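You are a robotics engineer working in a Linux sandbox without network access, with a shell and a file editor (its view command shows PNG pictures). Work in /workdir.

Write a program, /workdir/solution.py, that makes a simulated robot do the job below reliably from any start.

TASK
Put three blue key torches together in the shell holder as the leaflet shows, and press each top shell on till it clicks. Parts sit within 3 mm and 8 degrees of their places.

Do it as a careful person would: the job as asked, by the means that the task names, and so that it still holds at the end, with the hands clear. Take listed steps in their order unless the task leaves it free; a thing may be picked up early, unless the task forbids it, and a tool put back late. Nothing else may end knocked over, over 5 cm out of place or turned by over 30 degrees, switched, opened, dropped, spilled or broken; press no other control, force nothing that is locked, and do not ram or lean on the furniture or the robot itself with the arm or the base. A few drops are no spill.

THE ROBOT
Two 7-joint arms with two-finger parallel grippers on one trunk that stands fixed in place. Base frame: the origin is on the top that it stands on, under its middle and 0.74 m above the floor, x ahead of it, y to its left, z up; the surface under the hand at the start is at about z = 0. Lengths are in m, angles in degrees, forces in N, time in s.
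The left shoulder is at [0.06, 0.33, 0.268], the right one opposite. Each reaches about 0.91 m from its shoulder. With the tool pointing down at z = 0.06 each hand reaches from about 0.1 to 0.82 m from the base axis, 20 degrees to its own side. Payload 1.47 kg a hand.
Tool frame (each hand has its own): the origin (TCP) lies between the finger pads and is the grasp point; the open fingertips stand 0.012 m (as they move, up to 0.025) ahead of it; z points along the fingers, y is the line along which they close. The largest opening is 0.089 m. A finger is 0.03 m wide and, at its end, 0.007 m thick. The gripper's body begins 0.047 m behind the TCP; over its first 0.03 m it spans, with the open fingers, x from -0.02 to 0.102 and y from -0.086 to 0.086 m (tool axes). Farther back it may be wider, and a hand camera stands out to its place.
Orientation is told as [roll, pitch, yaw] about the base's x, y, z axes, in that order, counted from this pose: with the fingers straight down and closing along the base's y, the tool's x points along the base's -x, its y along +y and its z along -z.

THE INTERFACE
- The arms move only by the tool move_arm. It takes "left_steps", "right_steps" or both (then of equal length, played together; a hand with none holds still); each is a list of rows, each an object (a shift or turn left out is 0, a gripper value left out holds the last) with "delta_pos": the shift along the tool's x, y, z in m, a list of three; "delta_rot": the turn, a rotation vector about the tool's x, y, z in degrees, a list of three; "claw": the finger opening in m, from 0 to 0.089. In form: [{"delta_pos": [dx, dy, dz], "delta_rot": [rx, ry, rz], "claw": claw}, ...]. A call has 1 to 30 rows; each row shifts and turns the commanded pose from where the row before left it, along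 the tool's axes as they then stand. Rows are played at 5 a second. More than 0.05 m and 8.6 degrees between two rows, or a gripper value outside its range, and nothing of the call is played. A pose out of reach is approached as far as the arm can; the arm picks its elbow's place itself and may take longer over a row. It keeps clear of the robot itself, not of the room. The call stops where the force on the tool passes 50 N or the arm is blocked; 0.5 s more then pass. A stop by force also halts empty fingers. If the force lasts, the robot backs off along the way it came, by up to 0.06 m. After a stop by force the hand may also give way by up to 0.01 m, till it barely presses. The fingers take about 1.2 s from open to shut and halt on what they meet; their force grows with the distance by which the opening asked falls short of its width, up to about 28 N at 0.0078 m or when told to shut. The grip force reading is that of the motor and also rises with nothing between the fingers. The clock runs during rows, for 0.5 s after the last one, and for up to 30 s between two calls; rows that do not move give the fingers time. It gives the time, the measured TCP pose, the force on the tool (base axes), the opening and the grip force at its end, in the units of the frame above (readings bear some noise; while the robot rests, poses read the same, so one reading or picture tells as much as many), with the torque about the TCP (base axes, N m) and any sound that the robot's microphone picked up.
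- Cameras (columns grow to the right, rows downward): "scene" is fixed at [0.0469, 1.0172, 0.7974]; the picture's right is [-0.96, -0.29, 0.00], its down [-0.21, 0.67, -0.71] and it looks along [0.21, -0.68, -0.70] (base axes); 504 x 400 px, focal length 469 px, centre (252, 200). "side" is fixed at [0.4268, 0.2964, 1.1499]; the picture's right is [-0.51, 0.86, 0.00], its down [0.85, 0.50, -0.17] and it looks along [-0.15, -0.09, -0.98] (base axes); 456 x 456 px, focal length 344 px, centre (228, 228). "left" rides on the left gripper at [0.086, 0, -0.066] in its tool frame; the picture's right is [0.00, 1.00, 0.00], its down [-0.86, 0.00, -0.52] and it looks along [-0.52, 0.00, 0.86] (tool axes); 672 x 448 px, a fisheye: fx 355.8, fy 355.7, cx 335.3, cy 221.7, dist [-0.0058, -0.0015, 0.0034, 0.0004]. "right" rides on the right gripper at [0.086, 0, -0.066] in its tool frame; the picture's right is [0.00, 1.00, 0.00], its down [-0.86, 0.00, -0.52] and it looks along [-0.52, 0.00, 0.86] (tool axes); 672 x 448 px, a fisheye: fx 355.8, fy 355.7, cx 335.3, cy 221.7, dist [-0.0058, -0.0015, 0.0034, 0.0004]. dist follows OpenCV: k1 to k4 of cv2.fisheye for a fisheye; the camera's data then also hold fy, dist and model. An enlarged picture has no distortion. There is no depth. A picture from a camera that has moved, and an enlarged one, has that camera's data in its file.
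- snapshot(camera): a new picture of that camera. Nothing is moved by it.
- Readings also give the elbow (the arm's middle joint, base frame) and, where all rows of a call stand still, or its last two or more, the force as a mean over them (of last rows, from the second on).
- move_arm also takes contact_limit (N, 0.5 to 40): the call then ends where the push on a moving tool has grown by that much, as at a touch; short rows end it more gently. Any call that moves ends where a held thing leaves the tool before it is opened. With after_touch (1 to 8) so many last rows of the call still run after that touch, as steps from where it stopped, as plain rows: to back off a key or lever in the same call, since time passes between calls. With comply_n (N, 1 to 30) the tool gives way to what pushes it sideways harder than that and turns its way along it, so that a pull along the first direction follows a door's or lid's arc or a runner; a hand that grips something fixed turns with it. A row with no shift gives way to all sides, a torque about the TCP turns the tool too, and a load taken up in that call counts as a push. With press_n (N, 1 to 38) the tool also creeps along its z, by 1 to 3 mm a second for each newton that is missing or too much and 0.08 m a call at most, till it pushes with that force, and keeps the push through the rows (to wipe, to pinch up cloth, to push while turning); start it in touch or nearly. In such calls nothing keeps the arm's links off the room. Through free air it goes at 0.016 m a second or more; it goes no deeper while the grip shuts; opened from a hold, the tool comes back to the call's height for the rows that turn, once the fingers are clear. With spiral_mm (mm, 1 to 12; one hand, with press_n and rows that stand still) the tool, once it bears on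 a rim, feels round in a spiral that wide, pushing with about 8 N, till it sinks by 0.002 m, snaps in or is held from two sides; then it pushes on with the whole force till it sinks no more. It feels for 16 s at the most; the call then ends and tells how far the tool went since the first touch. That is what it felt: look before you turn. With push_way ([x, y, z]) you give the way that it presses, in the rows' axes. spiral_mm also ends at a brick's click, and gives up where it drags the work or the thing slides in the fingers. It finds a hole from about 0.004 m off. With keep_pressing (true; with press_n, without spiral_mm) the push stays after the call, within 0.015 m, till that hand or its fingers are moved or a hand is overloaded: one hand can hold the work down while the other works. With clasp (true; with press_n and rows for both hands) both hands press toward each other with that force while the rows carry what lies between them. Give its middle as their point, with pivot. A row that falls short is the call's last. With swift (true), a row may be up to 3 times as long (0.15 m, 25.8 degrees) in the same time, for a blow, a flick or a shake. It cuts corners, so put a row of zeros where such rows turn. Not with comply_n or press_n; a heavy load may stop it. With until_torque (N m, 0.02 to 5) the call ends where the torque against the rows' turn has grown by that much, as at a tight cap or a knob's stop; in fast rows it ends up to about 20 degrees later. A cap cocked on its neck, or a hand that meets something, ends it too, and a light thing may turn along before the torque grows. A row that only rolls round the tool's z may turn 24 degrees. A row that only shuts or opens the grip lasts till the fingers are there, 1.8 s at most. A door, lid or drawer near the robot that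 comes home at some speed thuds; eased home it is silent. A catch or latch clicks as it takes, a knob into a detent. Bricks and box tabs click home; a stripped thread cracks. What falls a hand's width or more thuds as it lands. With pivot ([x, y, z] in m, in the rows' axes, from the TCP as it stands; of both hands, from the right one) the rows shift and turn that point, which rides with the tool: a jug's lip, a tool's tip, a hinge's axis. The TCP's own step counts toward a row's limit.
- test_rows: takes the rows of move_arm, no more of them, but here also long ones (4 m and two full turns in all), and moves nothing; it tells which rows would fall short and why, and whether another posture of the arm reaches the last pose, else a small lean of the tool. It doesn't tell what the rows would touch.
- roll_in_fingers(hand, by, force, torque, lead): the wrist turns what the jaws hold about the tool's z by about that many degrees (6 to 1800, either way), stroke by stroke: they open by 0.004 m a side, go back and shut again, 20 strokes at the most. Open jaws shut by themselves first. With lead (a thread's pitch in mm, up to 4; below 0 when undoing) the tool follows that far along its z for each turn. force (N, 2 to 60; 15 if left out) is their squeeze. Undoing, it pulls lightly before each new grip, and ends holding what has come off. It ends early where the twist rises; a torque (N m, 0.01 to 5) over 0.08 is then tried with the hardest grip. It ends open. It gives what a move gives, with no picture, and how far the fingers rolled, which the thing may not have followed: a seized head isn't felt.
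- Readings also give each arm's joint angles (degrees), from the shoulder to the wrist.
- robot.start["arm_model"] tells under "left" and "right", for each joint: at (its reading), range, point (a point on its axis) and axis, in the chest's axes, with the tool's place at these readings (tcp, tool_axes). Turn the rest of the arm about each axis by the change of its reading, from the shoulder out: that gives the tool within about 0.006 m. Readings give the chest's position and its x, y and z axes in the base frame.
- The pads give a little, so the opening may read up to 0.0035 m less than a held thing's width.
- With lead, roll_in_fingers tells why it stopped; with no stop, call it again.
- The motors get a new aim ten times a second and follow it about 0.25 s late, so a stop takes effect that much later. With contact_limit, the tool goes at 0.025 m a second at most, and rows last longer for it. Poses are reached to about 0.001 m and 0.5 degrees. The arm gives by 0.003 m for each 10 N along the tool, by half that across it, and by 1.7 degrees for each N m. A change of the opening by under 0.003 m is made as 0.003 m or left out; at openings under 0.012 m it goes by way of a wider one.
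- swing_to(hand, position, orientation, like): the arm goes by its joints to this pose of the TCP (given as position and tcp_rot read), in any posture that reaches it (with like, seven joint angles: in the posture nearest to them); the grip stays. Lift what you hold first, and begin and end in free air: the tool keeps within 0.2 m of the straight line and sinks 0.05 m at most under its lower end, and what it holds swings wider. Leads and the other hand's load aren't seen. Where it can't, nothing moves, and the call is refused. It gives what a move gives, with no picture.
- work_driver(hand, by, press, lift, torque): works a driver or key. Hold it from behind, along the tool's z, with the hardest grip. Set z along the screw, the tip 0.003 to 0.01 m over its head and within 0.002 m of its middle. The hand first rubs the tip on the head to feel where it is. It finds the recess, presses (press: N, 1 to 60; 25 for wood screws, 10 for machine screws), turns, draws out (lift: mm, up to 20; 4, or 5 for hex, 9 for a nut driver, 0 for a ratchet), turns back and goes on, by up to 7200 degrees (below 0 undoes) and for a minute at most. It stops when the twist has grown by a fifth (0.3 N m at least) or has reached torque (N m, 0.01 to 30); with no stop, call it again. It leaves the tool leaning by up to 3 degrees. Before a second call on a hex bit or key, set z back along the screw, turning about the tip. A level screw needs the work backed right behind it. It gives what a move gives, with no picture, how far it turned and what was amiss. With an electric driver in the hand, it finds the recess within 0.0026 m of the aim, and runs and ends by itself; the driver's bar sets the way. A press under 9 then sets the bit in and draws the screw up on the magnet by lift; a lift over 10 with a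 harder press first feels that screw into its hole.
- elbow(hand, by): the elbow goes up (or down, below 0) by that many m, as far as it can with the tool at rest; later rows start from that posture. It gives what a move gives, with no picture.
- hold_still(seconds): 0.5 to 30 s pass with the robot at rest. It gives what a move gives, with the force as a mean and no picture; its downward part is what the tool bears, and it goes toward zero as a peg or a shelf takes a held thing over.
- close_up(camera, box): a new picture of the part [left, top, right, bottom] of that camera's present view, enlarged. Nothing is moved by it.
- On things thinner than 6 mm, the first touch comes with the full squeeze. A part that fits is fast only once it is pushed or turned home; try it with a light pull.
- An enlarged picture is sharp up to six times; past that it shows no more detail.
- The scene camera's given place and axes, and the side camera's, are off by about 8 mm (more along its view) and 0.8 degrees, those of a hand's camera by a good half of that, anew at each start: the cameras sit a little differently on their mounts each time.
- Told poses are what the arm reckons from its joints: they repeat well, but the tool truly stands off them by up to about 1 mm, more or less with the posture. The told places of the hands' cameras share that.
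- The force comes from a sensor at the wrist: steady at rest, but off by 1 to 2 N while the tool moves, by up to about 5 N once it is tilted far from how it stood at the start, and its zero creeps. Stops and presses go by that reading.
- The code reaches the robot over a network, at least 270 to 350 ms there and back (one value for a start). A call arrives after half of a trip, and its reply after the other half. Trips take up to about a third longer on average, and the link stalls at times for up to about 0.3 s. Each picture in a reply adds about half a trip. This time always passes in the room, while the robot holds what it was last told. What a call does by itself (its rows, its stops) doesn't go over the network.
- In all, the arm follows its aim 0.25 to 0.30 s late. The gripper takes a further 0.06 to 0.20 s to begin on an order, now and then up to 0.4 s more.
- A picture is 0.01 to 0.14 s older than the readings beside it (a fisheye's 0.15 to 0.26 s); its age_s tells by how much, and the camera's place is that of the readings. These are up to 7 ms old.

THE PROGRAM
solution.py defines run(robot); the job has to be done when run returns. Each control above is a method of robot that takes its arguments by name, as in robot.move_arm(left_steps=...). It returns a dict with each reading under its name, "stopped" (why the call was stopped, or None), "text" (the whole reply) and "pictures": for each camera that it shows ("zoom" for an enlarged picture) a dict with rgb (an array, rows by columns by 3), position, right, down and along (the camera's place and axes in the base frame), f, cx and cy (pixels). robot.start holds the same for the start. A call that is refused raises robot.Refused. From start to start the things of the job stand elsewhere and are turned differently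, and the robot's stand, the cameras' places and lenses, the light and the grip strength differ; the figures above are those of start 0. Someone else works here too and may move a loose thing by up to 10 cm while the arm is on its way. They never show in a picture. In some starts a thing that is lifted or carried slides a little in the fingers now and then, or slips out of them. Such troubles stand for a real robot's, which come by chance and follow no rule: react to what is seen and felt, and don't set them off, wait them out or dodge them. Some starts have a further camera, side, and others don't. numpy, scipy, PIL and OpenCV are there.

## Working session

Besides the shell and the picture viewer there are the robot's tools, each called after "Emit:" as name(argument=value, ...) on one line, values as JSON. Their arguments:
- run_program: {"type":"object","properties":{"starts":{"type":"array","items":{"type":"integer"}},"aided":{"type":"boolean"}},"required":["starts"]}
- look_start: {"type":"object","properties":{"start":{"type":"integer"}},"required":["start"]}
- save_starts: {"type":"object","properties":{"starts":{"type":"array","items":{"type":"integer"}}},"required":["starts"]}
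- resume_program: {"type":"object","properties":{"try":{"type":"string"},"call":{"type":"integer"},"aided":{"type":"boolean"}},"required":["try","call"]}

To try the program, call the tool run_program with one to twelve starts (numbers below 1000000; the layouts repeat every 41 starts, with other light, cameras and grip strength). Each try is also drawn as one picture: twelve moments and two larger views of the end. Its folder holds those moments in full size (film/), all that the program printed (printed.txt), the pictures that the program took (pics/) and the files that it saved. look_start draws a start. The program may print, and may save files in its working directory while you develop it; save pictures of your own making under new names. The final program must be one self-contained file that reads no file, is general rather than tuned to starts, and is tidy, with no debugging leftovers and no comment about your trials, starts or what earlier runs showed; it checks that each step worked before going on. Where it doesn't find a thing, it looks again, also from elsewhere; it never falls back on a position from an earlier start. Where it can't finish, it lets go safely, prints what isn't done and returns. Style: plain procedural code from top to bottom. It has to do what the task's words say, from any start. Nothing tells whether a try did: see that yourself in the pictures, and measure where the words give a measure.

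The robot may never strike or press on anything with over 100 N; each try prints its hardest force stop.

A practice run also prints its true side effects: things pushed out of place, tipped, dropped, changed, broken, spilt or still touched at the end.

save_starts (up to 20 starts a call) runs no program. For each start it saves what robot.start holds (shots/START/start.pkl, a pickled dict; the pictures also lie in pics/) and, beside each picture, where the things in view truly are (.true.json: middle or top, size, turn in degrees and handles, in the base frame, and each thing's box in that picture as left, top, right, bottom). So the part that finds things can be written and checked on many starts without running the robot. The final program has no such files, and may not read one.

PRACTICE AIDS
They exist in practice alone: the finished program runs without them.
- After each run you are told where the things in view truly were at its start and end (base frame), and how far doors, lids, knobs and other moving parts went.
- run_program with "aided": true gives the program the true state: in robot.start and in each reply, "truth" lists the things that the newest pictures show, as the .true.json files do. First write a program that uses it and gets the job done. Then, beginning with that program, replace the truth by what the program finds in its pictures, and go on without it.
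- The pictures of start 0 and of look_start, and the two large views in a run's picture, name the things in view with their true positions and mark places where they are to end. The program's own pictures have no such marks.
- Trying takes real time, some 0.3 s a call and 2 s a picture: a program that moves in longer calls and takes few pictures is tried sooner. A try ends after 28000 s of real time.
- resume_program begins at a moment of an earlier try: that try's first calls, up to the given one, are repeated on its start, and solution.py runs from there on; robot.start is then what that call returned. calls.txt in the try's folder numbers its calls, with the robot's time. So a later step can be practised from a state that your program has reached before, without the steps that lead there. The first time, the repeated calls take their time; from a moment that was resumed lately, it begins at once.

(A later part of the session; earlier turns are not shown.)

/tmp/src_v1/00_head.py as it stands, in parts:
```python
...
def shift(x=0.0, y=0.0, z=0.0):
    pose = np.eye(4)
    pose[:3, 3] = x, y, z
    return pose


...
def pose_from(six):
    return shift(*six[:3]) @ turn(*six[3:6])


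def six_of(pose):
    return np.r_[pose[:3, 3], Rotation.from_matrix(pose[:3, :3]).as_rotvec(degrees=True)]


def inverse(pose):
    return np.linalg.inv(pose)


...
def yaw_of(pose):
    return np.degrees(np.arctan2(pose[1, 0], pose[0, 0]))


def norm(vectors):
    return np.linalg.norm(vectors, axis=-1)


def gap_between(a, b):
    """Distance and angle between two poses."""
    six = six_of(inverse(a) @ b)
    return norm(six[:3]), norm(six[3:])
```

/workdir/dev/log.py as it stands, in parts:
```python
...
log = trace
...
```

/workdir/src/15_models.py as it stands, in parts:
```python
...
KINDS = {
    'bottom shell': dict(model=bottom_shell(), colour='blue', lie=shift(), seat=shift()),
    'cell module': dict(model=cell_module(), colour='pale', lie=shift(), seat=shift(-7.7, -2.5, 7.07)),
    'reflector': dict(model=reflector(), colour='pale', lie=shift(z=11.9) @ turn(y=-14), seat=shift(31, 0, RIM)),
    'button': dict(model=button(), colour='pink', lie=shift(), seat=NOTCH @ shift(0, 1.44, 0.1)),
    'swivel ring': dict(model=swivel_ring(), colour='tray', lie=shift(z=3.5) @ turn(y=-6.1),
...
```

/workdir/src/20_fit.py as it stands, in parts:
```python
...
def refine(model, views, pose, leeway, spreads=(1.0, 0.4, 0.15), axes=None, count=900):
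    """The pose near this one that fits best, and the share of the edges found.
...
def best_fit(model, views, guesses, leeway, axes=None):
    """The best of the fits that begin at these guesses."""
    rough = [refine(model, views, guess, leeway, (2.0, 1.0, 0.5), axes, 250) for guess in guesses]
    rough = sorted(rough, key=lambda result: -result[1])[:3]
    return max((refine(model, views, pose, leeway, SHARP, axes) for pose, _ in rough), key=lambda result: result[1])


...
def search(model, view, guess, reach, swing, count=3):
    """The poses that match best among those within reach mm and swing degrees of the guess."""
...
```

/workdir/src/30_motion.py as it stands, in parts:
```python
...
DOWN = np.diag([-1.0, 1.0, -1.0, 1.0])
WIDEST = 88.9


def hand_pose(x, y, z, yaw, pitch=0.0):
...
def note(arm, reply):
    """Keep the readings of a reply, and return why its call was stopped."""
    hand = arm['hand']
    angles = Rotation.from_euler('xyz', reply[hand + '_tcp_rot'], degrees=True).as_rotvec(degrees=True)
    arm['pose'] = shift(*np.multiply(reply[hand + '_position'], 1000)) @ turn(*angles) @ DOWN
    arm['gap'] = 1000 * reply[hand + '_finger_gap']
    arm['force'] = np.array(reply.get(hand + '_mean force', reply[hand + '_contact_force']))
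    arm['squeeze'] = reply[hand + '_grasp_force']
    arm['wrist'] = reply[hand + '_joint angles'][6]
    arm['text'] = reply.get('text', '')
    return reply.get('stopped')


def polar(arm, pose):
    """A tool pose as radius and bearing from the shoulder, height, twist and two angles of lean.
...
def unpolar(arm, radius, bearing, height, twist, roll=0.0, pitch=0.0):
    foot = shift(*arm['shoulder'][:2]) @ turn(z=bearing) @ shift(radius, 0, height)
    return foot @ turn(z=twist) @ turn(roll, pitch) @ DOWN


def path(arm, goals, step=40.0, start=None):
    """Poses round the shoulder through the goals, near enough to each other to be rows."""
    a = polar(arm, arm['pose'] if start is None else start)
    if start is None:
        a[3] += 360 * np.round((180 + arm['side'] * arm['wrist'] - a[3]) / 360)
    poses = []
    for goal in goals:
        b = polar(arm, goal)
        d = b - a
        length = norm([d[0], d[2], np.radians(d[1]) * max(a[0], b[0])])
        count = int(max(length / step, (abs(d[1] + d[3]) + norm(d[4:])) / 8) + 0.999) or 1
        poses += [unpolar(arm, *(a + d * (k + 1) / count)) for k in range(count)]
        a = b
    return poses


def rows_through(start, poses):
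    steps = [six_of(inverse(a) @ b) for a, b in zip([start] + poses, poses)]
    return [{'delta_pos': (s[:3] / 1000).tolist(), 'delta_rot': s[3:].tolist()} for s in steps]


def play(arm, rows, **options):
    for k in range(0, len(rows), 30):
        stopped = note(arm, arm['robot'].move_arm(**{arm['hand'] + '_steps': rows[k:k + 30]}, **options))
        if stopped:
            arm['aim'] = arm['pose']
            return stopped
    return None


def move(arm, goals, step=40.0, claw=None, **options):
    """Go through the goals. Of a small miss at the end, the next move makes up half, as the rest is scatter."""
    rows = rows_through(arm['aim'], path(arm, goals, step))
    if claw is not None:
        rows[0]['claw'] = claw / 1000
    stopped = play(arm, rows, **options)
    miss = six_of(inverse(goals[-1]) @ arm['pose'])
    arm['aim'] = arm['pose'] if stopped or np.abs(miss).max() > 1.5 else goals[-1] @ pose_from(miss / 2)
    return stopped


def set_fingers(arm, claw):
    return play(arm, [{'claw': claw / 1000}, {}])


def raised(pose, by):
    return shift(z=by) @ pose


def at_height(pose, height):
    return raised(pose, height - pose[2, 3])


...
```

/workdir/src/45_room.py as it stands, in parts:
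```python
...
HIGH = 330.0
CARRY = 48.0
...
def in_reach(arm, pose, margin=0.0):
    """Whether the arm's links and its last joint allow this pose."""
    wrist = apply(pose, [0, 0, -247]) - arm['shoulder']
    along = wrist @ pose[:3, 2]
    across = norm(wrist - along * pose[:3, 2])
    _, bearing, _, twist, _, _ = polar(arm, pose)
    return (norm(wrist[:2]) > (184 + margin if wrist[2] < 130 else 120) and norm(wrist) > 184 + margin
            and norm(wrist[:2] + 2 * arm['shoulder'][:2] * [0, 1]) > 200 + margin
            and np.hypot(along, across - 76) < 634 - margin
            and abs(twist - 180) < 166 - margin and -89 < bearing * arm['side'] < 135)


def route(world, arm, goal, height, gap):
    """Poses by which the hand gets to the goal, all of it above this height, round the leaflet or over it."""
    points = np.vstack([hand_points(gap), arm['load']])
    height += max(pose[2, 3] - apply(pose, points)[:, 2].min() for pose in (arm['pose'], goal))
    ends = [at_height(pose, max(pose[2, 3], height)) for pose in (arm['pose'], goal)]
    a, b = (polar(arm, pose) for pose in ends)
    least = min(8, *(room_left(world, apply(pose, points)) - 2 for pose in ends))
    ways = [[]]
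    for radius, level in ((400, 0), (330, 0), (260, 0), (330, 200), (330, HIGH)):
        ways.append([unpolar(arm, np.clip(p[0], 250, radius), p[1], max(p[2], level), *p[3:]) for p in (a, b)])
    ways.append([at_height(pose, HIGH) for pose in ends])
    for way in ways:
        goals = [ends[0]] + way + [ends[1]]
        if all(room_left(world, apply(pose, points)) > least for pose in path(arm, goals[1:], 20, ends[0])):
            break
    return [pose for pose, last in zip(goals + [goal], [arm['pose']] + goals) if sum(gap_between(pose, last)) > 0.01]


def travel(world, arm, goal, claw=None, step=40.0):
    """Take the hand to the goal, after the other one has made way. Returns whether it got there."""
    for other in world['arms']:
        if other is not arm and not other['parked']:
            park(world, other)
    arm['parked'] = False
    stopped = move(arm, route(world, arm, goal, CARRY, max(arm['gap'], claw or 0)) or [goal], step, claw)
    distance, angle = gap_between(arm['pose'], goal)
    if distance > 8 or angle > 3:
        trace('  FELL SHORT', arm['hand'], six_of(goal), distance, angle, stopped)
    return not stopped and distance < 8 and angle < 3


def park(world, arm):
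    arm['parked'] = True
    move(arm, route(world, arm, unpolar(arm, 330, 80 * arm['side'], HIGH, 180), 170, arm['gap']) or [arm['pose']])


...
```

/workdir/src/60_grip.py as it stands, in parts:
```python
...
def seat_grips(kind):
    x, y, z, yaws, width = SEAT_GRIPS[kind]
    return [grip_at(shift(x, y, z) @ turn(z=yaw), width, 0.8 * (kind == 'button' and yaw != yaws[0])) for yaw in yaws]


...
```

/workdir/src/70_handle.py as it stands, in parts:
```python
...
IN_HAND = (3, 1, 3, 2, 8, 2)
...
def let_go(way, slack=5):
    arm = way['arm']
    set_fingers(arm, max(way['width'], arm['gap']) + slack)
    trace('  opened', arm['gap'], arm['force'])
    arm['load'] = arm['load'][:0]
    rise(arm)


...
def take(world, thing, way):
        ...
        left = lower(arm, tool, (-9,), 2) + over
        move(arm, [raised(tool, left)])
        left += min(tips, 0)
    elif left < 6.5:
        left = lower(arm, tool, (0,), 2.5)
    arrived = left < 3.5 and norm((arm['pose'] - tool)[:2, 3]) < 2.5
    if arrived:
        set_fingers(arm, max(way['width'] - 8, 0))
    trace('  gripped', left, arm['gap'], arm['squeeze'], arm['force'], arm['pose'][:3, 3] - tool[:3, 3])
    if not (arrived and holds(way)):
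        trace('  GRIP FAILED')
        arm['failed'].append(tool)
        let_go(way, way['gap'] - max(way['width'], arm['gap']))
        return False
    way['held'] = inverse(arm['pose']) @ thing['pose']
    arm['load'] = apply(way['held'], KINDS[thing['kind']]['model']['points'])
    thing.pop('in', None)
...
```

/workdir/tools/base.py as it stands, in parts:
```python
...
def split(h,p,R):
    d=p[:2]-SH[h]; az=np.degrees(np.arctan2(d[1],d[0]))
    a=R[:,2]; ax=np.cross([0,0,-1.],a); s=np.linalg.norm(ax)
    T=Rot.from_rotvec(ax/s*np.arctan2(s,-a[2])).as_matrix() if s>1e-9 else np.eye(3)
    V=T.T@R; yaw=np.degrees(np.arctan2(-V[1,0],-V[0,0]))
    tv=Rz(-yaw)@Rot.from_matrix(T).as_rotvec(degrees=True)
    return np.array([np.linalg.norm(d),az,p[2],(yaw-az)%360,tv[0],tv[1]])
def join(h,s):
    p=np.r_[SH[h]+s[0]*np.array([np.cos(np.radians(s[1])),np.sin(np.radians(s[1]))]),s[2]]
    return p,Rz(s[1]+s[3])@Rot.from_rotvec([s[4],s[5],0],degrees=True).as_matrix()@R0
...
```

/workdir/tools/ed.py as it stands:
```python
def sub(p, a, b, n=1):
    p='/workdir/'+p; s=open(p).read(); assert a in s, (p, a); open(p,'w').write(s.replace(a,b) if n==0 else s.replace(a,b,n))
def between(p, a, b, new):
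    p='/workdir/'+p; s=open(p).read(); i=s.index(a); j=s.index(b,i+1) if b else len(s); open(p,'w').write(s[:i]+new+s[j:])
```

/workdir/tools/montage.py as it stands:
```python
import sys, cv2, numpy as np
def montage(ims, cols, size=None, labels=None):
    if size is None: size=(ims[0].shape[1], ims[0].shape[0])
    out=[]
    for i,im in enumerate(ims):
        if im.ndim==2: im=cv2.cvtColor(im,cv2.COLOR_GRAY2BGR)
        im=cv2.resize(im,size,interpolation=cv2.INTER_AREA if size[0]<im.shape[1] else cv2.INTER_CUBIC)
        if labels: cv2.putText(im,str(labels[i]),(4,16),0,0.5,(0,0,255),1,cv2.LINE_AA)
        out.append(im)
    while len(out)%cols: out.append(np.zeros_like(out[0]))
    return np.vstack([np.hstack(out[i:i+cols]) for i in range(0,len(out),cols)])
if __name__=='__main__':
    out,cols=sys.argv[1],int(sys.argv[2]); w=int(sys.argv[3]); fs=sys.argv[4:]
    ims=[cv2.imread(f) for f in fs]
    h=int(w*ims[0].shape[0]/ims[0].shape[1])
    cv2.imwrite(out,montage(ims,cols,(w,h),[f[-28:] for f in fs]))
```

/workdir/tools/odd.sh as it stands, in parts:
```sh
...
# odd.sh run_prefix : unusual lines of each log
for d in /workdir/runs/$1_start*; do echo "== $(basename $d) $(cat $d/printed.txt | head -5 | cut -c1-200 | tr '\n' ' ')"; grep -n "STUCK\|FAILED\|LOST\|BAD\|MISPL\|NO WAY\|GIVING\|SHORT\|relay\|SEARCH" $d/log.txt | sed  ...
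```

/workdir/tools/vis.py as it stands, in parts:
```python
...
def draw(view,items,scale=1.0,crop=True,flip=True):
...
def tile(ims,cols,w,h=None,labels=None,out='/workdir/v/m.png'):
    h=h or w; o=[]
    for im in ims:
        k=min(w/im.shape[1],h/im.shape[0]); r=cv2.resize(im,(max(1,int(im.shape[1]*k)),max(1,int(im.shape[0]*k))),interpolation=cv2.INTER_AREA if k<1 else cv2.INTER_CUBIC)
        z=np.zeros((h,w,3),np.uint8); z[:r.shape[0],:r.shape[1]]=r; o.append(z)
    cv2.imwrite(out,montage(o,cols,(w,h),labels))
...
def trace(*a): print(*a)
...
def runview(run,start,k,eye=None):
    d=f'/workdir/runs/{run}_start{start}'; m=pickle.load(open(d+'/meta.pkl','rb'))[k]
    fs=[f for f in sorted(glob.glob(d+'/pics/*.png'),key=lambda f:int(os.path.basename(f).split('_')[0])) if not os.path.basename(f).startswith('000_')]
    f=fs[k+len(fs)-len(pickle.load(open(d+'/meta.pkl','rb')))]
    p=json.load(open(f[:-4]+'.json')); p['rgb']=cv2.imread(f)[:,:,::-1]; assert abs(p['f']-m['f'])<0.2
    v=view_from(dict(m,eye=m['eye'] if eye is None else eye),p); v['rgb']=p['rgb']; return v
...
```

```bash
cd /workdir; cat tools/ed.py; cat > /tmp/e1.py <<'E'
exec(open('/workdir/tools/ed.py').read())
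m='src/30_motion.py'
sub(m,"    arm['squeeze'] = reply[hand + '_grasp_force']\n    arm['wrist'] = reply[hand + '_joint angles'][6]\n","    arm['joints'] = reply[hand + '_joint angles']\n")
sub(m,"arm['side'] * arm['wrist']","arm['side'] * arm['joints'][6]")
sub(m,"norm(d[4:])) / 8) + 0.999)","norm(d[4:])) / 7.6) + 0.999)")
between(m,"def play(","def set_fingers",'''def play(arm, rows, **options):
    stopped = note(arm, arm['robot'].move_arm(**{arm['hand'] + '_steps': rows}, **options))
    if stopped:
        arm['aim'] = arm['pose']
    return stopped


def move(arm, goals, step=40.0, claw=None, **options):
    """Go through the goals, and return what stopped the hand, if anything.

    Of a small miss at the end, the next move makes up half, as the rest is scatter.
    """
    while goals:
        poses = path(arm, goals, step)
        poses, goals = poses[:30], poses[30:]
        rows = rows_through(arm['aim'], poses)
        if claw is not None:
            rows[0]['claw'] = claw / 1000
        stopped = play(arm, rows, **options)
        miss = six_of(inverse(poses[-1]) @ arm['pose'])
        if not stopped and ('out of reach' in arm['text'] and norm(miss) > 2 or norm(miss) > 8):
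            stopped = FELL_SHORT
        arm['aim'] = arm['pose'] if stopped or np.abs(miss).max() > 1.5 else poses[-1] @ pose_from(miss / 2)
        if stopped:
            return stopped
    return None


''')
sub(m,"WIDEST = 88.9\n","WIDEST = 88.9\nFELL_SHORT = 'fell short'\n")
r='src/45_room.py'
between(r,"    return (norm(wrist[:2]) > (184","\n\ndef route",'''    return (135 + margin < np.hypot(along, across - 76) < 634 - margin
            and norm(wrist[:2]) > (184 + margin if wrist[2] < 130 else 120)
            and norm(wrist[:2] + 2 * arm['shoulder'][:2] * [0, 1]) > 200 + margin
            and abs(twist - 180) < 166 - margin and -89 < bearing * arm['side'] < 135)
''')
between(r,"def travel(","def park(",'''def unwind(world, arm, goal):
    """The elbow drifts aside as the arm moves. Bring it upright, high over the table and turned as for the goal."""
    side = arm['side']
    turns = [(side * np.clip(side * p[1], -55, 110), p[3]) for p in (polar(arm, arm['pose']), polar(arm, goal))]
    first, second = (unpolar(arm, 330, bearing, HIGH, twist) for bearing, twist in turns)
    if move(arm, route(world, arm, first, CARRY, arm['gap'])) not in (None, FELL_SHORT) or arm['pose'][2, 3] < 300:
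        return
    bearing, twist = turns[1]
    try:
        note(arm, arm['robot'].swing_to(hand=arm['hand'], position=(second[:3, 3] / 1000).tolist(),
                                        orientation=[0.0, 0.0, float(yaw_of(second @ DOWN))],
                                        like=np.r_[-side * bearing, -29, 0, 127, 0, 82, side * (twist - 180)].tolist()))
    except arm['robot'].Refused as refusal:
        trace('  SWING REFUSED', refusal)
        return
    arm['aim'] = arm['pose']


def travel(world, arm, goal, claw=None, step=40.0):
    """Take the hand to the goal, after the other one has made way. Returns whether it got there."""
    for other in world['arms']:
        if other is not arm and not other['parked']:
            park(world, other)
    arm['parked'] = False
    gap = max(arm['gap'], claw or 0)
    stopped = move(arm, route(world, arm, goal, CARRY, gap) or [goal], step, claw)
    aside = abs(arm['joints'][2]) > (55 if in_reach(arm, at_height(goal, goal[2, 3] - 50), 15) else 25)
    if stopped == FELL_SHORT or (aside and not len(arm['load'])):
        trace('  unwind', arm['hand'], stopped, arm['joints'], polar(arm, goal))
        unwind(world, arm, goal)
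        stopped = move(arm, route(world, arm, goal, CARRY, gap) or [goal], step, claw)
    if stopped:
        trace('  FELL SHORT', arm['hand'], polar(arm, goal), arm['joints'], gap_between(arm['pose'], goal), stopped)
    return not stopped


''')
sub('src/70_handle.py',"arm['gap'], arm['squeeze'], arm['force']","arm['gap'], arm['force']")
E
python /tmp/e1.py; cat tools/vis.py | head -50; ls shots | tr '\n' ' '; ls runs/020_start2/pics | wc -l
```

```text
def sub(p, a, b, n=1):
    p='/workdir/'+p; s=open(p).read(); assert a in s, (p, a); open(p,'w').write(s.replace(a,b) if n==0 else s.replace(a,b,n))
def between(p, a, b, new):
    p='/workdir/'+p; s=open(p).read(); i=s.index(a); j=s.index(b,i+1) if b else len(s); open(p,'w').write(s[:i]+new+s[j:])
import sys,glob,pickle
sys.path.insert(0,'/workdir/tools')
from montage import montage
for f in sorted(glob.glob('/workdir/src/[0-8]*.py')): exec(compile(open(f).read(),f,'exec'))
def load(run): return pickle.load(open(glob.glob(f'/workdir/runs/{run}*/shots.pkl')[0],'rb'))
def oldview(s):
    he=np.load(f"/workdir/tools/he0_{s['hand']}.npy")[:6]
    A=np.stack([s['right'],s['down'],s['along']],1); U,_,V=np.linalg.svd(A); T=np.eye(4); T[:3,:3]=U@V; T[:3,3]=np.array(s['position'])*1000
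    img=cv2.GaussianBlur(s['rgb'].astype(np.float32),(0,0),1.0)
    return dict(f=s['f'],centre=np.array([s['cx'],s['cy']])-0.5,told=T,pose=T@pose_from(he),image=img,rgb=s['rgb'],faint=2.5,screens=np.zeros((0,3,3)))
def draw(view,items,scale=1.0,crop=True,flip=True):
    im=cv2.resize(np.ascontiguousarray(view['rgb'][:,:,::-1]),None,fx=scale,fy=scale,interpolation=cv2.INTER_CUBIC); allp=[]
    for k,(model,T) in enumerate(items):
        pts,n=edge_samples(model,T,view,2000)
        uv=(pixels(view,apply(T,pts))+0.5)*scale-0.5; allp.append(uv)
        for u in uv: cv2.circle(im,(int(u[0]*16),int(u[1]*16)),10,[(0,0,255),(0,255,255),(255,0,255)][k%3],-1,cv2.LINE_AA,4)
    allp=np.vstack(allp)
    if crop and len(allp):
        lo=np.maximum(allp.min(0)-15,0).astype(int); hi=(allp.max(0)+15).astype(int); im=im[lo[1]:hi[1],lo[0]:hi[0]]
    return np.ascontiguousarray(im[::-1,::-1]) if flip else im
def tile(ims,cols,w,h=None,labels=None,out='/workdir/v/m.png'):
    h=h or w; o=[]
    for im in ims:
        k=min(w/im.shape[1],h/im.shape[0]); r=cv2.resize(im,(max(1,int(im.shape[1]*k)),max(1,int(im.shape[0]*k))),interpolation=cv2.INTER_AREA if k<1 else cv2.INTER_CUBIC)
        z=np.zeros((h,w,3),np.uint8); z[:r.shape[0],:r.shape[1]]=r; o.append(z)
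    cv2.imwrite(out,montage(o,cols,(w,h),labels))
def shapefit(build,p0,psig,views,T0,spreads=(1.2,0.7,0.4,-1,0.3,0.2,0.15,0.12),count=2500,vsig=(0.5,0.5,0.4,0.1,0.1,0.15),gsig=(2,2,.3,.3,.3,2)):
    """fit shape parameters together with one common and one per-view pose"""
    p0=np.array(p0,float); p=p0.copy(); g=np.zeros(6); x=np.zeros((len(views),6)); nv=len(views)
    free=False
    for spread in spreads:
        if spread<0: free=True; continue
        m=build(p); dm=[build(p+d)['points'] for d in 0.01*np.eye(len(p))]
        J=[];PL=[];SU=[]
        for i,v in enumerate(views):
            pl=lambda g,xi: inverse(v['pose'])@T0@pose_from(g)@pose_from(xi)
            T=pl(g,x[i]); pts,n=edge_samples(m,T,v,count)
            a,b=m['points'][m['edges'][:,0]],m['points'][m['edges'][:,1]]; ab=b-a
            ks=[];ts=[]
            for q in pts:
                t=np.clip(((q-a)*ab).sum(1)/((ab*ab).sum(1)+1e-12),0,1); k=norm(a+ab*t[:,None]-q).argmin(); ks.append(k); ts.append(t[k])
            ks=np.array(ks); ts=np.array(ts)[:,None]; at=lambda P:P[m['edges'][ks,0]]*(1-ts)+P[m['edges'][ks,1]]*ts
            seen=apply(T,pts); grain=np.median(seen[:,2])/v['f']; sp=pixels(v,seen)
            off=lambda T,P:((pixels(v,apply(T,P))-sp)*n).sum(1)*grain
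            places,sure=edge_offers(v,sp,n,int(2.5*spread/grain)+2)
            j=np.zeros((len(pts),len(p)+6+6*nv))
            for k in range(len(p)): j[:,k]=off(T,at(dm[k]))/0.01
            for k,d in enumerate(0.01*np.eye(6)): j[:,len(p)+k]=off(pl(g+d,x[i]),pts)/0.01; j[:,len(p)+6+6*i+k]=off(pl(g,x[i]+d),pts)/0.01
            J.append(j);PL.append(places*grain);SU.append(sure)
        J=np.vstack(J);PL=np.vstack(PL);SU=np.vstack(SU)
0 1 10 11 12 13 14 15 16 17 18 19 2 3 4 5 6 7 8 9 310
```

```bash
cd /workdir; sed -n '/def runview/,$p' tools/vis.py | head -30; grep -n "LOST" -A14 runs/020_start2/log.txt | cut -c1-200 | head -24; python - <<'E'
exec(open('tools/vis.py').read())
ims=[runview('020',2,k)['rgb'][:,:,::-1] for k in (73,74)]
tile(ims,2,480)
E
```

```text
def runview(run,start,k,eye=None):
    d=f'/workdir/runs/{run}_start{start}'; m=pickle.load(open(d+'/meta.pkl','rb'))[k]
    fs=[f for f in sorted(glob.glob(d+'/pics/*.png'),key=lambda f:int(os.path.basename(f).split('_')[0])) if not os.path.basename(f).startswith('000_')]
    f=fs[k+len(fs)-len(pickle.load(open(d+'/meta.pkl','rb')))]
    p=json.load(open(f[:-4]+'.json')); p['rgb']=cv2.imread(f)[:,:,::-1]; assert abs(p['f']-m['f'])<0.2
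    v=view_from(dict(m,eye=m['eye'] if eye is None else eye),p); v['rgb']=p['rgb']; return v
def runworld(run,start): return pickle.load(open(f'/workdir/runs/{run}_start{start}/world.pkl','rb'))
143:  LOST cell module [252.06 543.65  48.84  -0.22   0.2   55.45] 6.4 time: 428.4 ng left the tool; the commanded pose is now the measured one
144-  opened 18.5 [0.15 0.45 0.16]
145-[66] [67] [68] [69] [70] [71] [72] [73] identify pale [230.75 566.59] [('cell', (0.31)), ('cell', (0.28)), ('cell', (0.12)), ('refl', (0.17)), ('refl', (0.17)), ('refl', (0.16))]
146-[74] identify pale [214.81 584.04] [('cell', (0.35)), ('cell', (0.3)), ('cell', (0.16)), ('refl', (0.17)), ('refl', (0.16)), ('refl', (0.16))]
147-[75] [76] [77] identify pale [212.59 564.63] [('cell', (0.32)), ('cell', (0.24)), ('cell', (0.24)), ('refl', (0.21)), ('refl', (0.15)), ('refl', (0.13))]
148-[78] [79] identify pale [ 505.66 -446.99] [('cell', (0.4)), ('cell', (0.31)), ('cell', (0.27)), ('refl', (0.33)), ('refl', (0.33)), ('refl', (0.33))]
149-[80] [81] identify pale [ 312.48 -274.49] [('cell', (0.25)), ('cell', (0.13)), ('cell', (0.1)), ('refl', (0.24)), ('refl', (0.13)), ('refl', (0.11))]
150-[82] [83] identify pale [ 333.73 -268.34] [('cell', (0.13)), ('cell', (0.1)), ('cell', (0.09)), ('refl', (0.17)), ('refl', (0.16)), ('refl', (0.1))]
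151-[84] [85] identify pale [230.76 560.46] [('cell', (0.34)), ('cell', (0.31)), ('cell', (0.3)), ('refl', (0.21)), ('refl', (0.21)), ('refl', (0.2))]
152-[86] [87] identify pale [222.58 580.19] [('cell', (0.28)), ('cell', (0.26)), ('cell', (0.23)), ('refl', (0.21)), ('refl', (0.13)), ('refl', (0.11))]
153-[88] [89] [90] [91] identify pale [264.89 186.7 ] [('cell', (0.27)), ('cell', (0.1)), ('cell', (0.07)), ('refl', (0.15)), ('refl', (0.15)), ('refl', (0.12))]
154-[92] [93] [94] identify pale [ 517.13 -420.74] [('cell', (0.36)), ('cell', (0.33)), ('cell', (0.33)), ('refl', (0.29)), ('refl', (0.28)), ('refl', (0.23))]
155-[95] identify pale [ 478.39 -445.05] [('cell', (0.3)), ('cell', (0.3)), ('cell', (0.29)), ('refl', (0.35)), ('refl', (0.17)), ('refl', (0.16))]
156-[96] [97] [98] identify pale [ 341.09 -299.13] [('cell', (0.13)), ('cell', (0.12)), ('cell', (0.09)), ('refl', (0.16)), ('refl', (0.16)), ('refl', (0.11))]
157-=== saved at call 250 cpu 110.99
--
358:  LOST top shell [432.14 156.21  33.41   0.47  -0.32 -94.71] 36.0 time: 1052.9 ng left the tool; the commanded pose is now the measured one
359-  opened 49.1 [ 0.69  1.   -0.01]
360-[143] [144] identify blue [418.86 131.62] [('bott', (0.13)), ('bott', (0.07)), ('bott', (0.06)), ('top ', (0.91)), ('top ', (0.16)), ('top ', (0.15))]
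361-  found top shell [ 416.16  131.12  -15.31   -0.18   -0.23 -104.93] -104.93 0.91
362-=== saved at call 503 cpu 187.76
363-top shell to 1 left price 0.0 
364-[145]   look top shell left [ 416.38  130.41  -15.21    0.59   -0.37 -105.05] moved [ 0.63  0.4   0.11  0.5   0.45 -0.12] [0.8, 0.8, 0.11]
365-    lower 5 [-0.33 -0.87  4.94] [-0.06  0.11 -0.05] [0.6 1.1 0.1] 56.0
```

View /workdir/v/m.png

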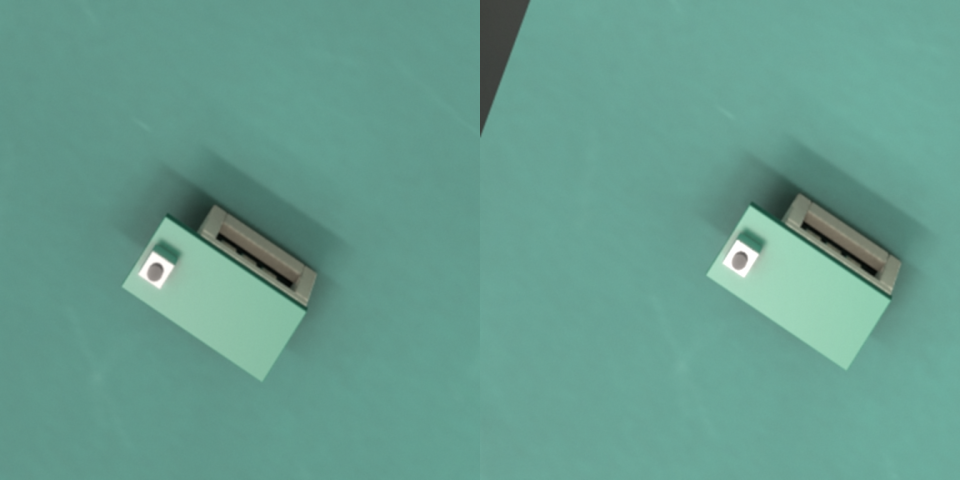

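```bash
cd /workdir; for s in 2 3 4 5 6 7; do grep -n "LOST" -B9 runs/020_start$s/log.txt | grep "LOST\|look\| to \|held" | sed 's/  */ /g; s/\[ /[/g' | cut -c1-130; done; for s in 2 3 4 5 6 7; do echo "== $s"; grep "  held" runs/020_start$s/log.txt | sed 's/.*held//; s/  */ /g; s/\[ /[/g; s/gap.*//' | awk '{printf "%s | ", $0}' | cut -c1-900; echo; done
```

```text
137-cell module to 1 left price 0.0 
138-[65] look cell module left [90.86 605.6 -1.2 -0.75 0.3 103.65] moved [0.13 -0.14 0.38 -0.65 0.39 0.12] [0.89, 0.89, 0.56]
142- FELL SHORT left [350.39 366.09 84.86 179.8 0.06 -0.04] 198.51 55.27 stopped in row 8 (left hand): the held thing left the too
143: LOST cell module [252.06 543.65 48.84 -0.22 0.2 55.45] 6.4 time: 428.4 ng left the tool; the commanded pose is now the measur
352-top shell to 1 left price 1.0 
353-[142] look top shell left [425.19 -20.57 -15.05 0.24 2.25 159.18] moved [0.24 -1.45 -0.3 -2.59 0.44 -0.23] [0.77, 0.77, 0.14]
357- FELL SHORT left [371.13 303.74 74.47 179.8 0.06 -0.04] 149.36 94.44 stopped in row 14 (left hand): the held thing left the to
358: LOST top shell [432.14 156.21 33.41 0.47 -0.32 -94.71] 36.0 time: 1052.9 ng left the tool; the commanded pose is now the meas
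59-bottom shell to 0 left price 1.0 
62-bottom shell to 0 left price 0.0 
63-[53] look bottom shell left [561.09 553.93 -0.27 -0.16 -0.37 -20.56] moved [2.55 1.37 0.52 0.32 -0.41 -0.17] [0.69, 0.69, 0.14]
67- FELL SHORT left [431.19 93.36 79.62 0.25 -179.96 0.16] 374.06 52.16 stopped in row 11 (left hand): the held thing left the too
68: LOST bottom shell [440.51 455.07 49.54 -0.17 0.09 -52.06] 36.8 time: 285.0 ng left the tool; the commanded pose is now the mea
== 2
 [-0.2 1.69 3.91 6.79 1.8 -0.88] 0.57  |  [0.03 -0.07 0. -0.05 -0.03 -0.02] 0.6  |  [-0.28 1.02 -0.16 0.29 0.01 -0.29] 0.62  |  [-0.51 0.58 -0.43 -0.13 0.23 0.23] 0.61  |  [-0.26 0.29 -0.26 -0.17 0.11 0.03] 0.61  |  [0.46 0.19 0.04 -0.12 0.53 -0.72] 0.75  |  [-0.85 0.03 -0.63 0.05 0.46 -0.9 ] 0.74  |  [-0.18 -0.02 -0.16 -0.09 0.07 0.01] 0.75  |  [-0.43 0.19 0.53 -0.22 -0.26 -0.39] 0.82  |  [0.3 0.02 0.26 -0.27 -0.36 0.16] 0.78  |  [0.6 0.29 0.4 -0.46 -0.23 -0.15] 0.8  |  [0.28 -0.08 0.81 0.63 -0.38 0.25] 0.79  |  [-0.26 -0.44 -0.29 -0.08 0.71 0.07] 0.83  |  [-4.51 -0.54 1.42 -0.41 1.42 -0.48] 0.72  |  [3.81 0.01 -4.2 0.36 -1.62 0.37] 0.83  |  [-0.53 0. -0.51 -0.1 0.23 0.09] 0.83  |  [0.5 0.1 0.02 0.01 -0.07 0.23] 0.71  |  [0.77 -0.11 0.53 0.08 -0.27 0.76] 0.72  |  [0.28 -0.5 -0.78 -6.68 -0.13 -1.21] 0.71  |  [0.3 -0.77 -0.38 -1.44 -0.02 0.16] 0.64  | 

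== 3
 [0.1 0.57 -0.21 -0.24 -0.05 0.01] 0.6  |  [0.04 0.03 0.28 0.08 0.07 -0.04] 0.64  |  [-0.49 0.75 0.11 0.32 -0.12 0.09] 0.65  |  [0.24 0.32 -0.04 -0.35 0.17 0.05] 0.64  |  [-0.55 0.24 0.24 -0.12 0.69 0.7 ] 0.79  |  [0.03 0.74 0.22 0.51 0.6 0.66] 0.77  |  [2.44 -0.64 -0.64 -0.08 3.92 0.45] 0.6  |  [0.05 -0.36 0.61 0.02 0.14 0.53] 0.78  |  [0.1 -0.37 0.2 0.81 -0.44 0.65] 0.81  |  [-0.43 0.54 0.17 -1.58 0.09 -0.04] 0.78  |  [0.04 0. 0.83 -0.04 -0.41 -0.21] 0.82  |  [1.77 -1.11 -0.27 -6.3 -0.42 2.45] 0.79  |  [0.2 0.15 0.58 0.57 -0.22 -0.88] 0.81  |  [0.6 0.23 0.45 -0.45 -0.25 -0.25] 0.77  |  [-0.27 0.32 -0.27 0.11 0.24 0.07] 0.79  |  [-0.4 0.18 -0.01 -0.21 0.38 -0.06] 0.79  |  [-0.41 -0.16 0.35 -0.02 0.06 0.49] 0.73  |  [-0.59 0.15 0.34 -0.33 -0.14 -1.02] 0.73  |  [0.52 -0.08 0.34 -0.13 -0.21 -0.49] 0.74  |  [0.29 0.61 -0.27 0.41 -0.07 0.36] 0.72  |  [-0.23 1.24 -0.05 -0.04 -0.1 -0.43] 0.71 

== 4
 [0.4 0.17 -0.13 0.17 0.02 0.15] 0.64  |  [0.63 1.07 -0.42 -0.06 0.1 -0.03] 0.62  |  [-0.12 -0.33 0.07 0.2 -0.07 0.11] 0.63  |  [0.22 0.52 -0.49 -0.09 -0. -0.1 ] 0.63  |  [-0.07 0.04 -0. -0.4 0.8 0.49] 0.7  |  [-0.01 0.16 0.05 0.13 0.3 -0.25] 0.74  |  [0.35 0.41 0.51 -0.36 -0.1 -0.61] 0.83  |  [0.05 0.1 0.02 -0.57 -0.23 0. ] 0.81  |  [0.15 -0.45 0.55 0.01 -0.11 0.6 ] 0.72  |  [-0.37 -0.09 -0.1 -0.11 0.02 0.4 ] 0.66  | 

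== 5
 [0.15 0.21 0.38 -0.37 0.06 0.2 ] 0.61  |  [0.55 -0.04 0.24 -0.09 0.05 0.17] 0.64  |  [0.61 0.33 -0.37 -0.31 0.02 -0.31] 0.64  |  [0.4 -0.01 0.43 -0.64 0.61 -0.17] 0.83  |  [-0.09 -0.68 1.11 -0.35 -0.78 -0.3 ] 0.81  |  [0.07 0.26 -0.16 -0.14 0.4 0.23] 0.79  |  [0.51 0.38 0.6 1.61 -0.43 -0.26] 0.8  |  [0.1 0.56 0.82 0.7 -0.86 -0.69] 0.81  |  [-0.2 0.14 -0.26 0.13 -0.23 -0.18] 0.81  |  [-0.1 0.24 0.29 1.23 -0.3 -0.34] 0.81  |  [-0.32 0.19 -0.08 -0.45 0.46 0.1 ] 0.82  |  [0.37 0.06 -0.37 -0.18 0.19 0. ] 0.81  |  [0.5 -0.93 -1.07 -0.63 -1.15 -0.21] 0.79  |  [-0.27 -0.31 0.1 -0.07 -0.16 -0.18] 0.74  |  [-0.06 0.53 0.41 -0.16 -0.27 -0.58] 0.73  |  [0.32 -0.19 0.46 -0.16 -0.27 0.27] 0.74  |  [0.35 0.72 0.19 0.25 0.16 0.15] 0.75  |  [0.21 -1.02 -0.87 -5.6 0.01 -0.32] 0.68  |  [-0.59 0.58 0.2 -0.67 -0.45 -0.69] 0.67  | 

== 6
 [0.69 0.73 -0.37 -0.19 -0.24 -0.02] 0.6  |  [0.12 0.94 0.21 -0.21 -0.05 0.01] 0.64  |  [-0.11 0.81 -0.27 -0.14 0.08 -0.15] 0.67  |  [0.08 0.33 0.12 -0.03 0.01 -0.06] 0.66  |  [-0.25 0.36 0.27 -0.42 0.59 0.1 ] 0.81  |  [0.05 -0.57 0.05 -0.24 0.64 0.56] 0.74  |  [-0.48 -0.03 0.13 -0.18 -0.46 0.54] 0.83  |  [0.91 -0.65 0.29 0.44 -0.55 -0.41] 0.8  |  [-0.03 -0.4 -0.15 -0.34 0.07 -0.07] 0.8  |  [-2.2 0.2 0.81 -0.64 0.73 -0.15] 0.83  |  [-0.26 0.62 -0.54 -0.67 0.47 -0.06] 0.77  |  [-0.56 -0.03 0.02 -0.36 -0.01 0.41] 0.74  |  [-0.25 0.24 -0.19 -0.04 0.05 -0.78] 0.78  |  [-0.13 0.11 0.07 -0.07 -0.26 0.02] 0.68  |  [-0.37 -0.19 -0.3 -0.43 0.05 -0.08] 0.74  | 

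== 7
 [-1.05 0.66 -0.78 -0.26 0.15 0.07] 0.63  |  [0.06 0.75 -0.22 -0.36 -0.05 -0.32] 0.59  |  [0.24 0.35 0.3 0.2 0.04 -0.04] 0.65  |  [-0.15 -0.17 0.06 -0.63 0.61 0.35] 0.7  |  [-0. -0.1 0.42 -0.48 0.74 0.47] 0.81  |  [-0.47 -0.3 0.05 -0.66 0.51 -0.08] 0.82  |  [-0.97 0.35 1.14 1.22 -0.08 -0.39] 0.82  |  [-0.33 -0.36 1.19 0.39 -6.1 0.72] 0.49  |  [-0.33 -0.36 1.19 0.39 -6.1 0.72] 0.49  |  [0.13 0.02 -0.15 0.11 0.1 0.17] 0.46  |  [0.13 0.02 -0.16 1.48 0.2 0.27] 0.46  |  [-1.33 -0.29 1.05 -0.31 -6.65 0.84] 0.48  |  [-1.35 -0.32 1.07 0.47 -6.68 1.17] 0.48  |  [0.11 -0.06 -0.17 1.85 0.21 0.7 ] 0.45  |  [0.09 -0.04 -0.15 0.8 0.28 0.85] 0.45  |  [-0.27 0.42 1.03 -1.09 -6.42 -0.3 ] 0.48  |  [-0.24 0.41 0.99 -1.01 -6.41 -0.26] 0.48  |  [0.08 -0. -0.11 0.23 0.04 -0.09] 0.47  |  [0.11 -0.01 -0.16 0.4 0.07 -0.05] 0.47  |  [-0.56 -0.33 1.89 0.28 -6.73 0.12] 0.47  |  [-0.54 -0.36 1.87 0.16 -6.79 0.56] 0.
```

```bash
cd /workdir; grep -n "held.*0.4[0-9] gap" runs/020_start7/log.txt | head -3 | cut -c1-100; grep -n "held" runs/020_start2/log.txt | sed -n '9p;14p;15p' | cut -c1-110; python - <<'E'
exec(open('tools/vis.py').read())
import re
L=open('runs/020_start7/log.txt').read().split('\n')
ks=[int(re.findall(r'\[(\d+)\] ',l)[-1]) for l in L if 'held' in l and re.search(r' 0\.4\d gap',l) and re.findall(r'\[(\d+)\] ',l)]
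print(ks)
v=runview('020',7,ks[0]); m=KINDS['reflector']['model']
g=seat_grips('reflector')
ims=[v['rgb'][::-1,::-1,::-1]]
for gr in g:
    T=v['tool']@inverse(gr['pose'])
    p,f=best_fit(m,[v],[T],(1,1,1,1,1,1),v['tool']); print(six_of(inverse(T)@p),f)
    ims.append(draw(v,[(m,inverse(v['pose'])@T)],1.0))
tile(ims,3,480)
E
```

```text
179:[85]   held [-0.33 -0.36  1.19  0.39 -6.1   0.72] 0.49 gap 27.2
180:  held [-0.33 -0.36  1.19  0.39 -6.1   0.72] 0.49 gap 27.2
184:[87]   held [ 0.13  0.02 -0.15  0.11  0.1   0.17] 0.46 gap 27.2
170:[102]   held [-0.18 -0.02 -0.16 -0.09  0.07  0.01] 0.75 gap 14.0
243:[118]   held [-0.26 -0.44 -0.29 -0.08  0.71  0.07] 0.83 gap 11.6
261:[122]   held [-4.51 -0.54  1.42 -0.41  1.42 -0.48] 0.72 gap 11.6
[85, 87, 89, 91, 93, 95, 97, 99, 101, 103, 105, 107, 109, 111]
[ 0.05 -0.15  0.39  0.17 -0.12  0.45] 0.8244073030258389
[-0.39 -0.07  0.37 -0.46  0.44  0.75] 0.3830768333147258
```

View /workdir/v/m.png

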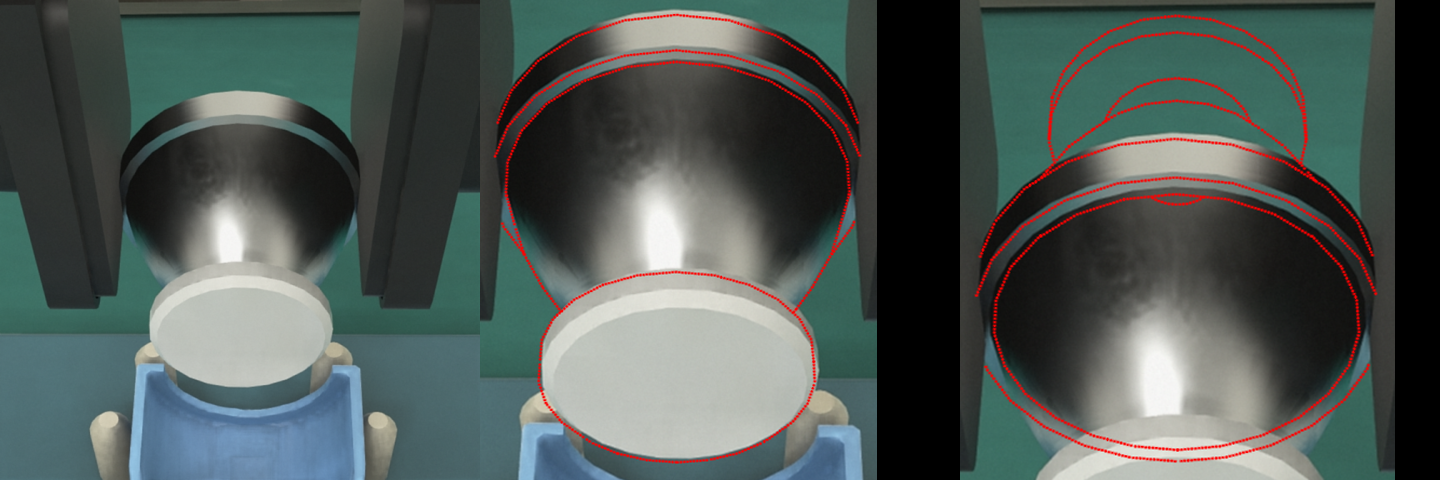

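```bash
cd /workdir; cat > tools/heldset.py <<'E'
exec(open('/workdir/tools/vis.py').read())
import re,time
def heldset(run,starts):
    out=[]
    for s in starts:
        kind=None
        for l in open(f'/workdir/runs/{run}_start{s}/log.txt'):
            m=re.match(r'(?:\[\d+\] )*(\w[\w ]*) to \d (left|right) price (.*)',l)
            if m: kind=m.group(1); relay='relay' in l
            ks=re.findall(r'\[(\d+)\] ',l)
            if '  held' in l and ks and not relay: out.append((s,int(ks[-1]),kind,float(re.search(r'\] ([\d.]+) gap',l).group(1))))
    return out
E
cat > /tmp/t.py <<'E'
exec(open('/workdir/tools/heldset.py').read())
np.set_printoptions(suppress=True,precision=1,linewidth=200)
def strat(model,views,guesses,axes,rs,leeway,keep=3):
    rough=[refine(model,views,g,leeway,rs,axes,250) for g in guesses]
    rough=sorted(rough,key=lambda r:-r[1])[:keep]
    return max((refine(model,views,p,leeway,(0.6,0.3,0.15),axes) for p,_ in rough),key=lambda r:r[1])
seen=0
for s,k,kind,f0 in heldset('020',range(2,8)):
    if s==7 and kind=='reflector' and k>89: continue
    v=runview('020',s,k); m=KINDS[kind]['model']
    gs=[v['tool']@inverse(g['pose']) for g in seat_grips(kind)]
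    if kind=='swivel ring': gs=[g for g in gs]
    T=max(gs,key=lambda T:max(refine(m,[v],v['tool']@shift(x,0,z)@inverse(v['tool'])@T,(2,1,2,2,2,2),(1,.5,.3),v['tool'],250)[1] for x,z in((0,0),(2,0),(-2,0),(0,2),(0,-2))))
    yaw=[i for i,g in enumerate(gs) if g is T][0]
    G=[v['tool']@shift(x,0,z)@inverse(v['tool'])@T for x in (0,3,-3) for z in (0,3,-3)]
    r=[best_fit(m,[v],G,IN_HAND,v['tool']),strat(m,[v],G,v['tool'],(1.2,0.6,0.3),IN_HAND),strat(m,[v],G,v['tool'],(1.5,0.8,0.4,0.25),(2,1,2,2,3,2))]
    fs=[x[1] for x in r]
    if max(fs)-min(fs)>0.02 or abs(max(fs)-f0)>0.03 or max(gap_between(r[0][0],r[1][0]))>0.7:
        print(s,k,kind,yaw,f0,' | '.join('%s %.2f'%(six_of(inverse(T)@p),f) for p,f in r))
    seen+=1
print(seen)
E
time python /tmp/t.py | sed 's/  */ /g; s/\[ /[/g'
```

```text
5 74 reflector 1 0.81 [0.4 0.1 0.2 0.6 -0.4 -0.4] 0.81 | [0.4 0.1 0.2 1.9 -0.5 -0.4] 0.81 | [0.4 0.1 0.2 2.2 -0.4 -0.4] 0.81
7 67 cell module 0 0.7 [-0.5 -0.1 -0. -0.7 0.7 0.2] 0.70 | [0.8 -0.1 -1.3 -0.9 5.5 0.3] 0.73 | [0.8 -0.1 -1.4 -0.9 5.5 0.3] 0.73
7 85 reflector 0 0.49 [-0.6 -0.2 1.1 0.4 -6.2 0.8] 0.47 | [0.1 -0.2 0.4 0.6 -0.1 0.5] 0.82 | [0. -0.2 0.4 0.4 -0.1 0.5] 0.82
7 87 reflector 0 0.46 [-0.4 -0.2 1. 1.8 -5.9 1.4] 0.46 | [0. -0.1 0.4 0.5 -0.2 0.5] 0.79 | [0. -0.1 0.4 0.6 -0.2 0.5] 0.79
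7 89 reflector 0 0.48 [-1.4 -0.3 1.1 0.6 -6.8 1.5] 0.48 | [-0.7 -0.3 0.2 1.2 -0.6 1.3] 0.81 | [-0.7 -0.3 0.3 0.5 -0.6 1.3] 0.82
90
real	3m4.372s
user	3m4.754s
sys	0m0.381s
```

```bash
cd /workdir; sed -n '255,272p' runs/020_start2/log.txt | sed 's/  */ /g; s/\[ /[/g' | cut -c1-120; cat > /tmp/t.py <<'E'
exec(open('/workdir/tools/heldset.py').read())
np.set_printoptions(suppress=True,precision=1,linewidth=200)
ims=[]
for k in (122,124):
    v=runview('020',2,k); m=KINDS['button']['model']
    T=v['tool']@inverse(seat_grips('button')[1]['pose'])
    res=[refine(m,[v],v['tool']@shift(x,0,z)@inverse(v['tool'])@T,IN_HAND,(1.5,.8,.4,.25,.15),v['tool']) for x in (0,2,4,6,-2,-4) for z in (0,2,-2,4,-4)]
    res.sort(key=lambda r:-r[1]); print([(six_of(inverse(T)@p).round(1).tolist(),round(f,2)) for p,f in res[:12:3]])
    ims+= [v['rgb'][::-1,::-1,::-1],draw(v,[(m,inverse(v['pose'])@res[0][0])],1.5,crop=False)]
tile(ims,4,380)
E
python /tmp/t.py
```

```text
=== saved at call 371 cpu 143.96
button to 1 left price 0.8 
[121] look button left [469.7 544.05 0.78 -0.23 -0.16 -46.19] moved [0.63 0.68 1.69 -0.14 -0.67 -0.08] [0.79, 0.79, 0.32
 lower 5 [0.08 0.49 4.86] [0.06 -0.27 0.01] [0.6 0.4 0.4] 23.7
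 lower -9 [-0.72 0.99 -2.24] [-0.04 -0.37 0.01] [0.2 0.7 0.7] 23.7
 gripped -0.38 11.6 21.5 [0.67 0.92 0.08] [-0.22 -0.31 -0.44]
[122] held [-4.51 -0.54 1.42 -0.41 1.42 -0.48] 0.72 gap 11.6
 grip off 4.4 4.52 1.39
[123] nest 1 [-0.27 0.86 -0.37 0.28 -0.1 0.38] 0.69
 GIVING UP THIS GRIP
[124] held [3.81 0.01 -4.2 0.36 -1.62 0.37] 0.83 gap 11.6
 lower 5 [-0.08 0.15 4.7 ] [-0.11 -0.13 0.14] [0.4 0.8 0.2] 11.6
 lower -4 [0.42 -0.15 -0.8 ] [-0.01 -0.13 0.14] [0.4 1. 0.5] 12.0
 laid button [249.95 379.99 0. 0. 0. -83.46]
 opened 16.8 [0.35 0.77 0.34]
=== saved at call 390 cpu 146.71
button to 1 left price 0.0 
[125] look button left [249.83 380.19 0.04 -0.49 -0.07 -83.83] moved [-0.2 -0.1 0.04 -0.29 -0.35 -0.37] [0.83, 0.83, 0.5
[([-4.2, -0.1, 1.6, -0.2, 1.2, -0.4], np.float64(0.71)), ([-4.7, -0.1, 2.0, -0.3, 1.3, -0.5], np.float64(0.68)), ([-4.5, -0.1, 1.9, -0.4, 1.3, -0.5], np.float64(0.68)), ([-4.5, -0.1, 1.8, -0.4, 1.2, -0.5], np.float64(0.68))]
[([-1.0, -0.1, -2.3, 0.1, -0.3, -0.1], np.float64(0.83)), ([-1.0, -0.1, -2.3, 0.1, -0.3, -0.1], np.float64(0.83)), ([-0.9, -0.1, -2.3, 0.2, -0.3, -0.1], np.float64(0.83)), ([-0.9, -0.1, -2.3, 0.2, -0.3, -0.1], np.float64(0.83))]
```

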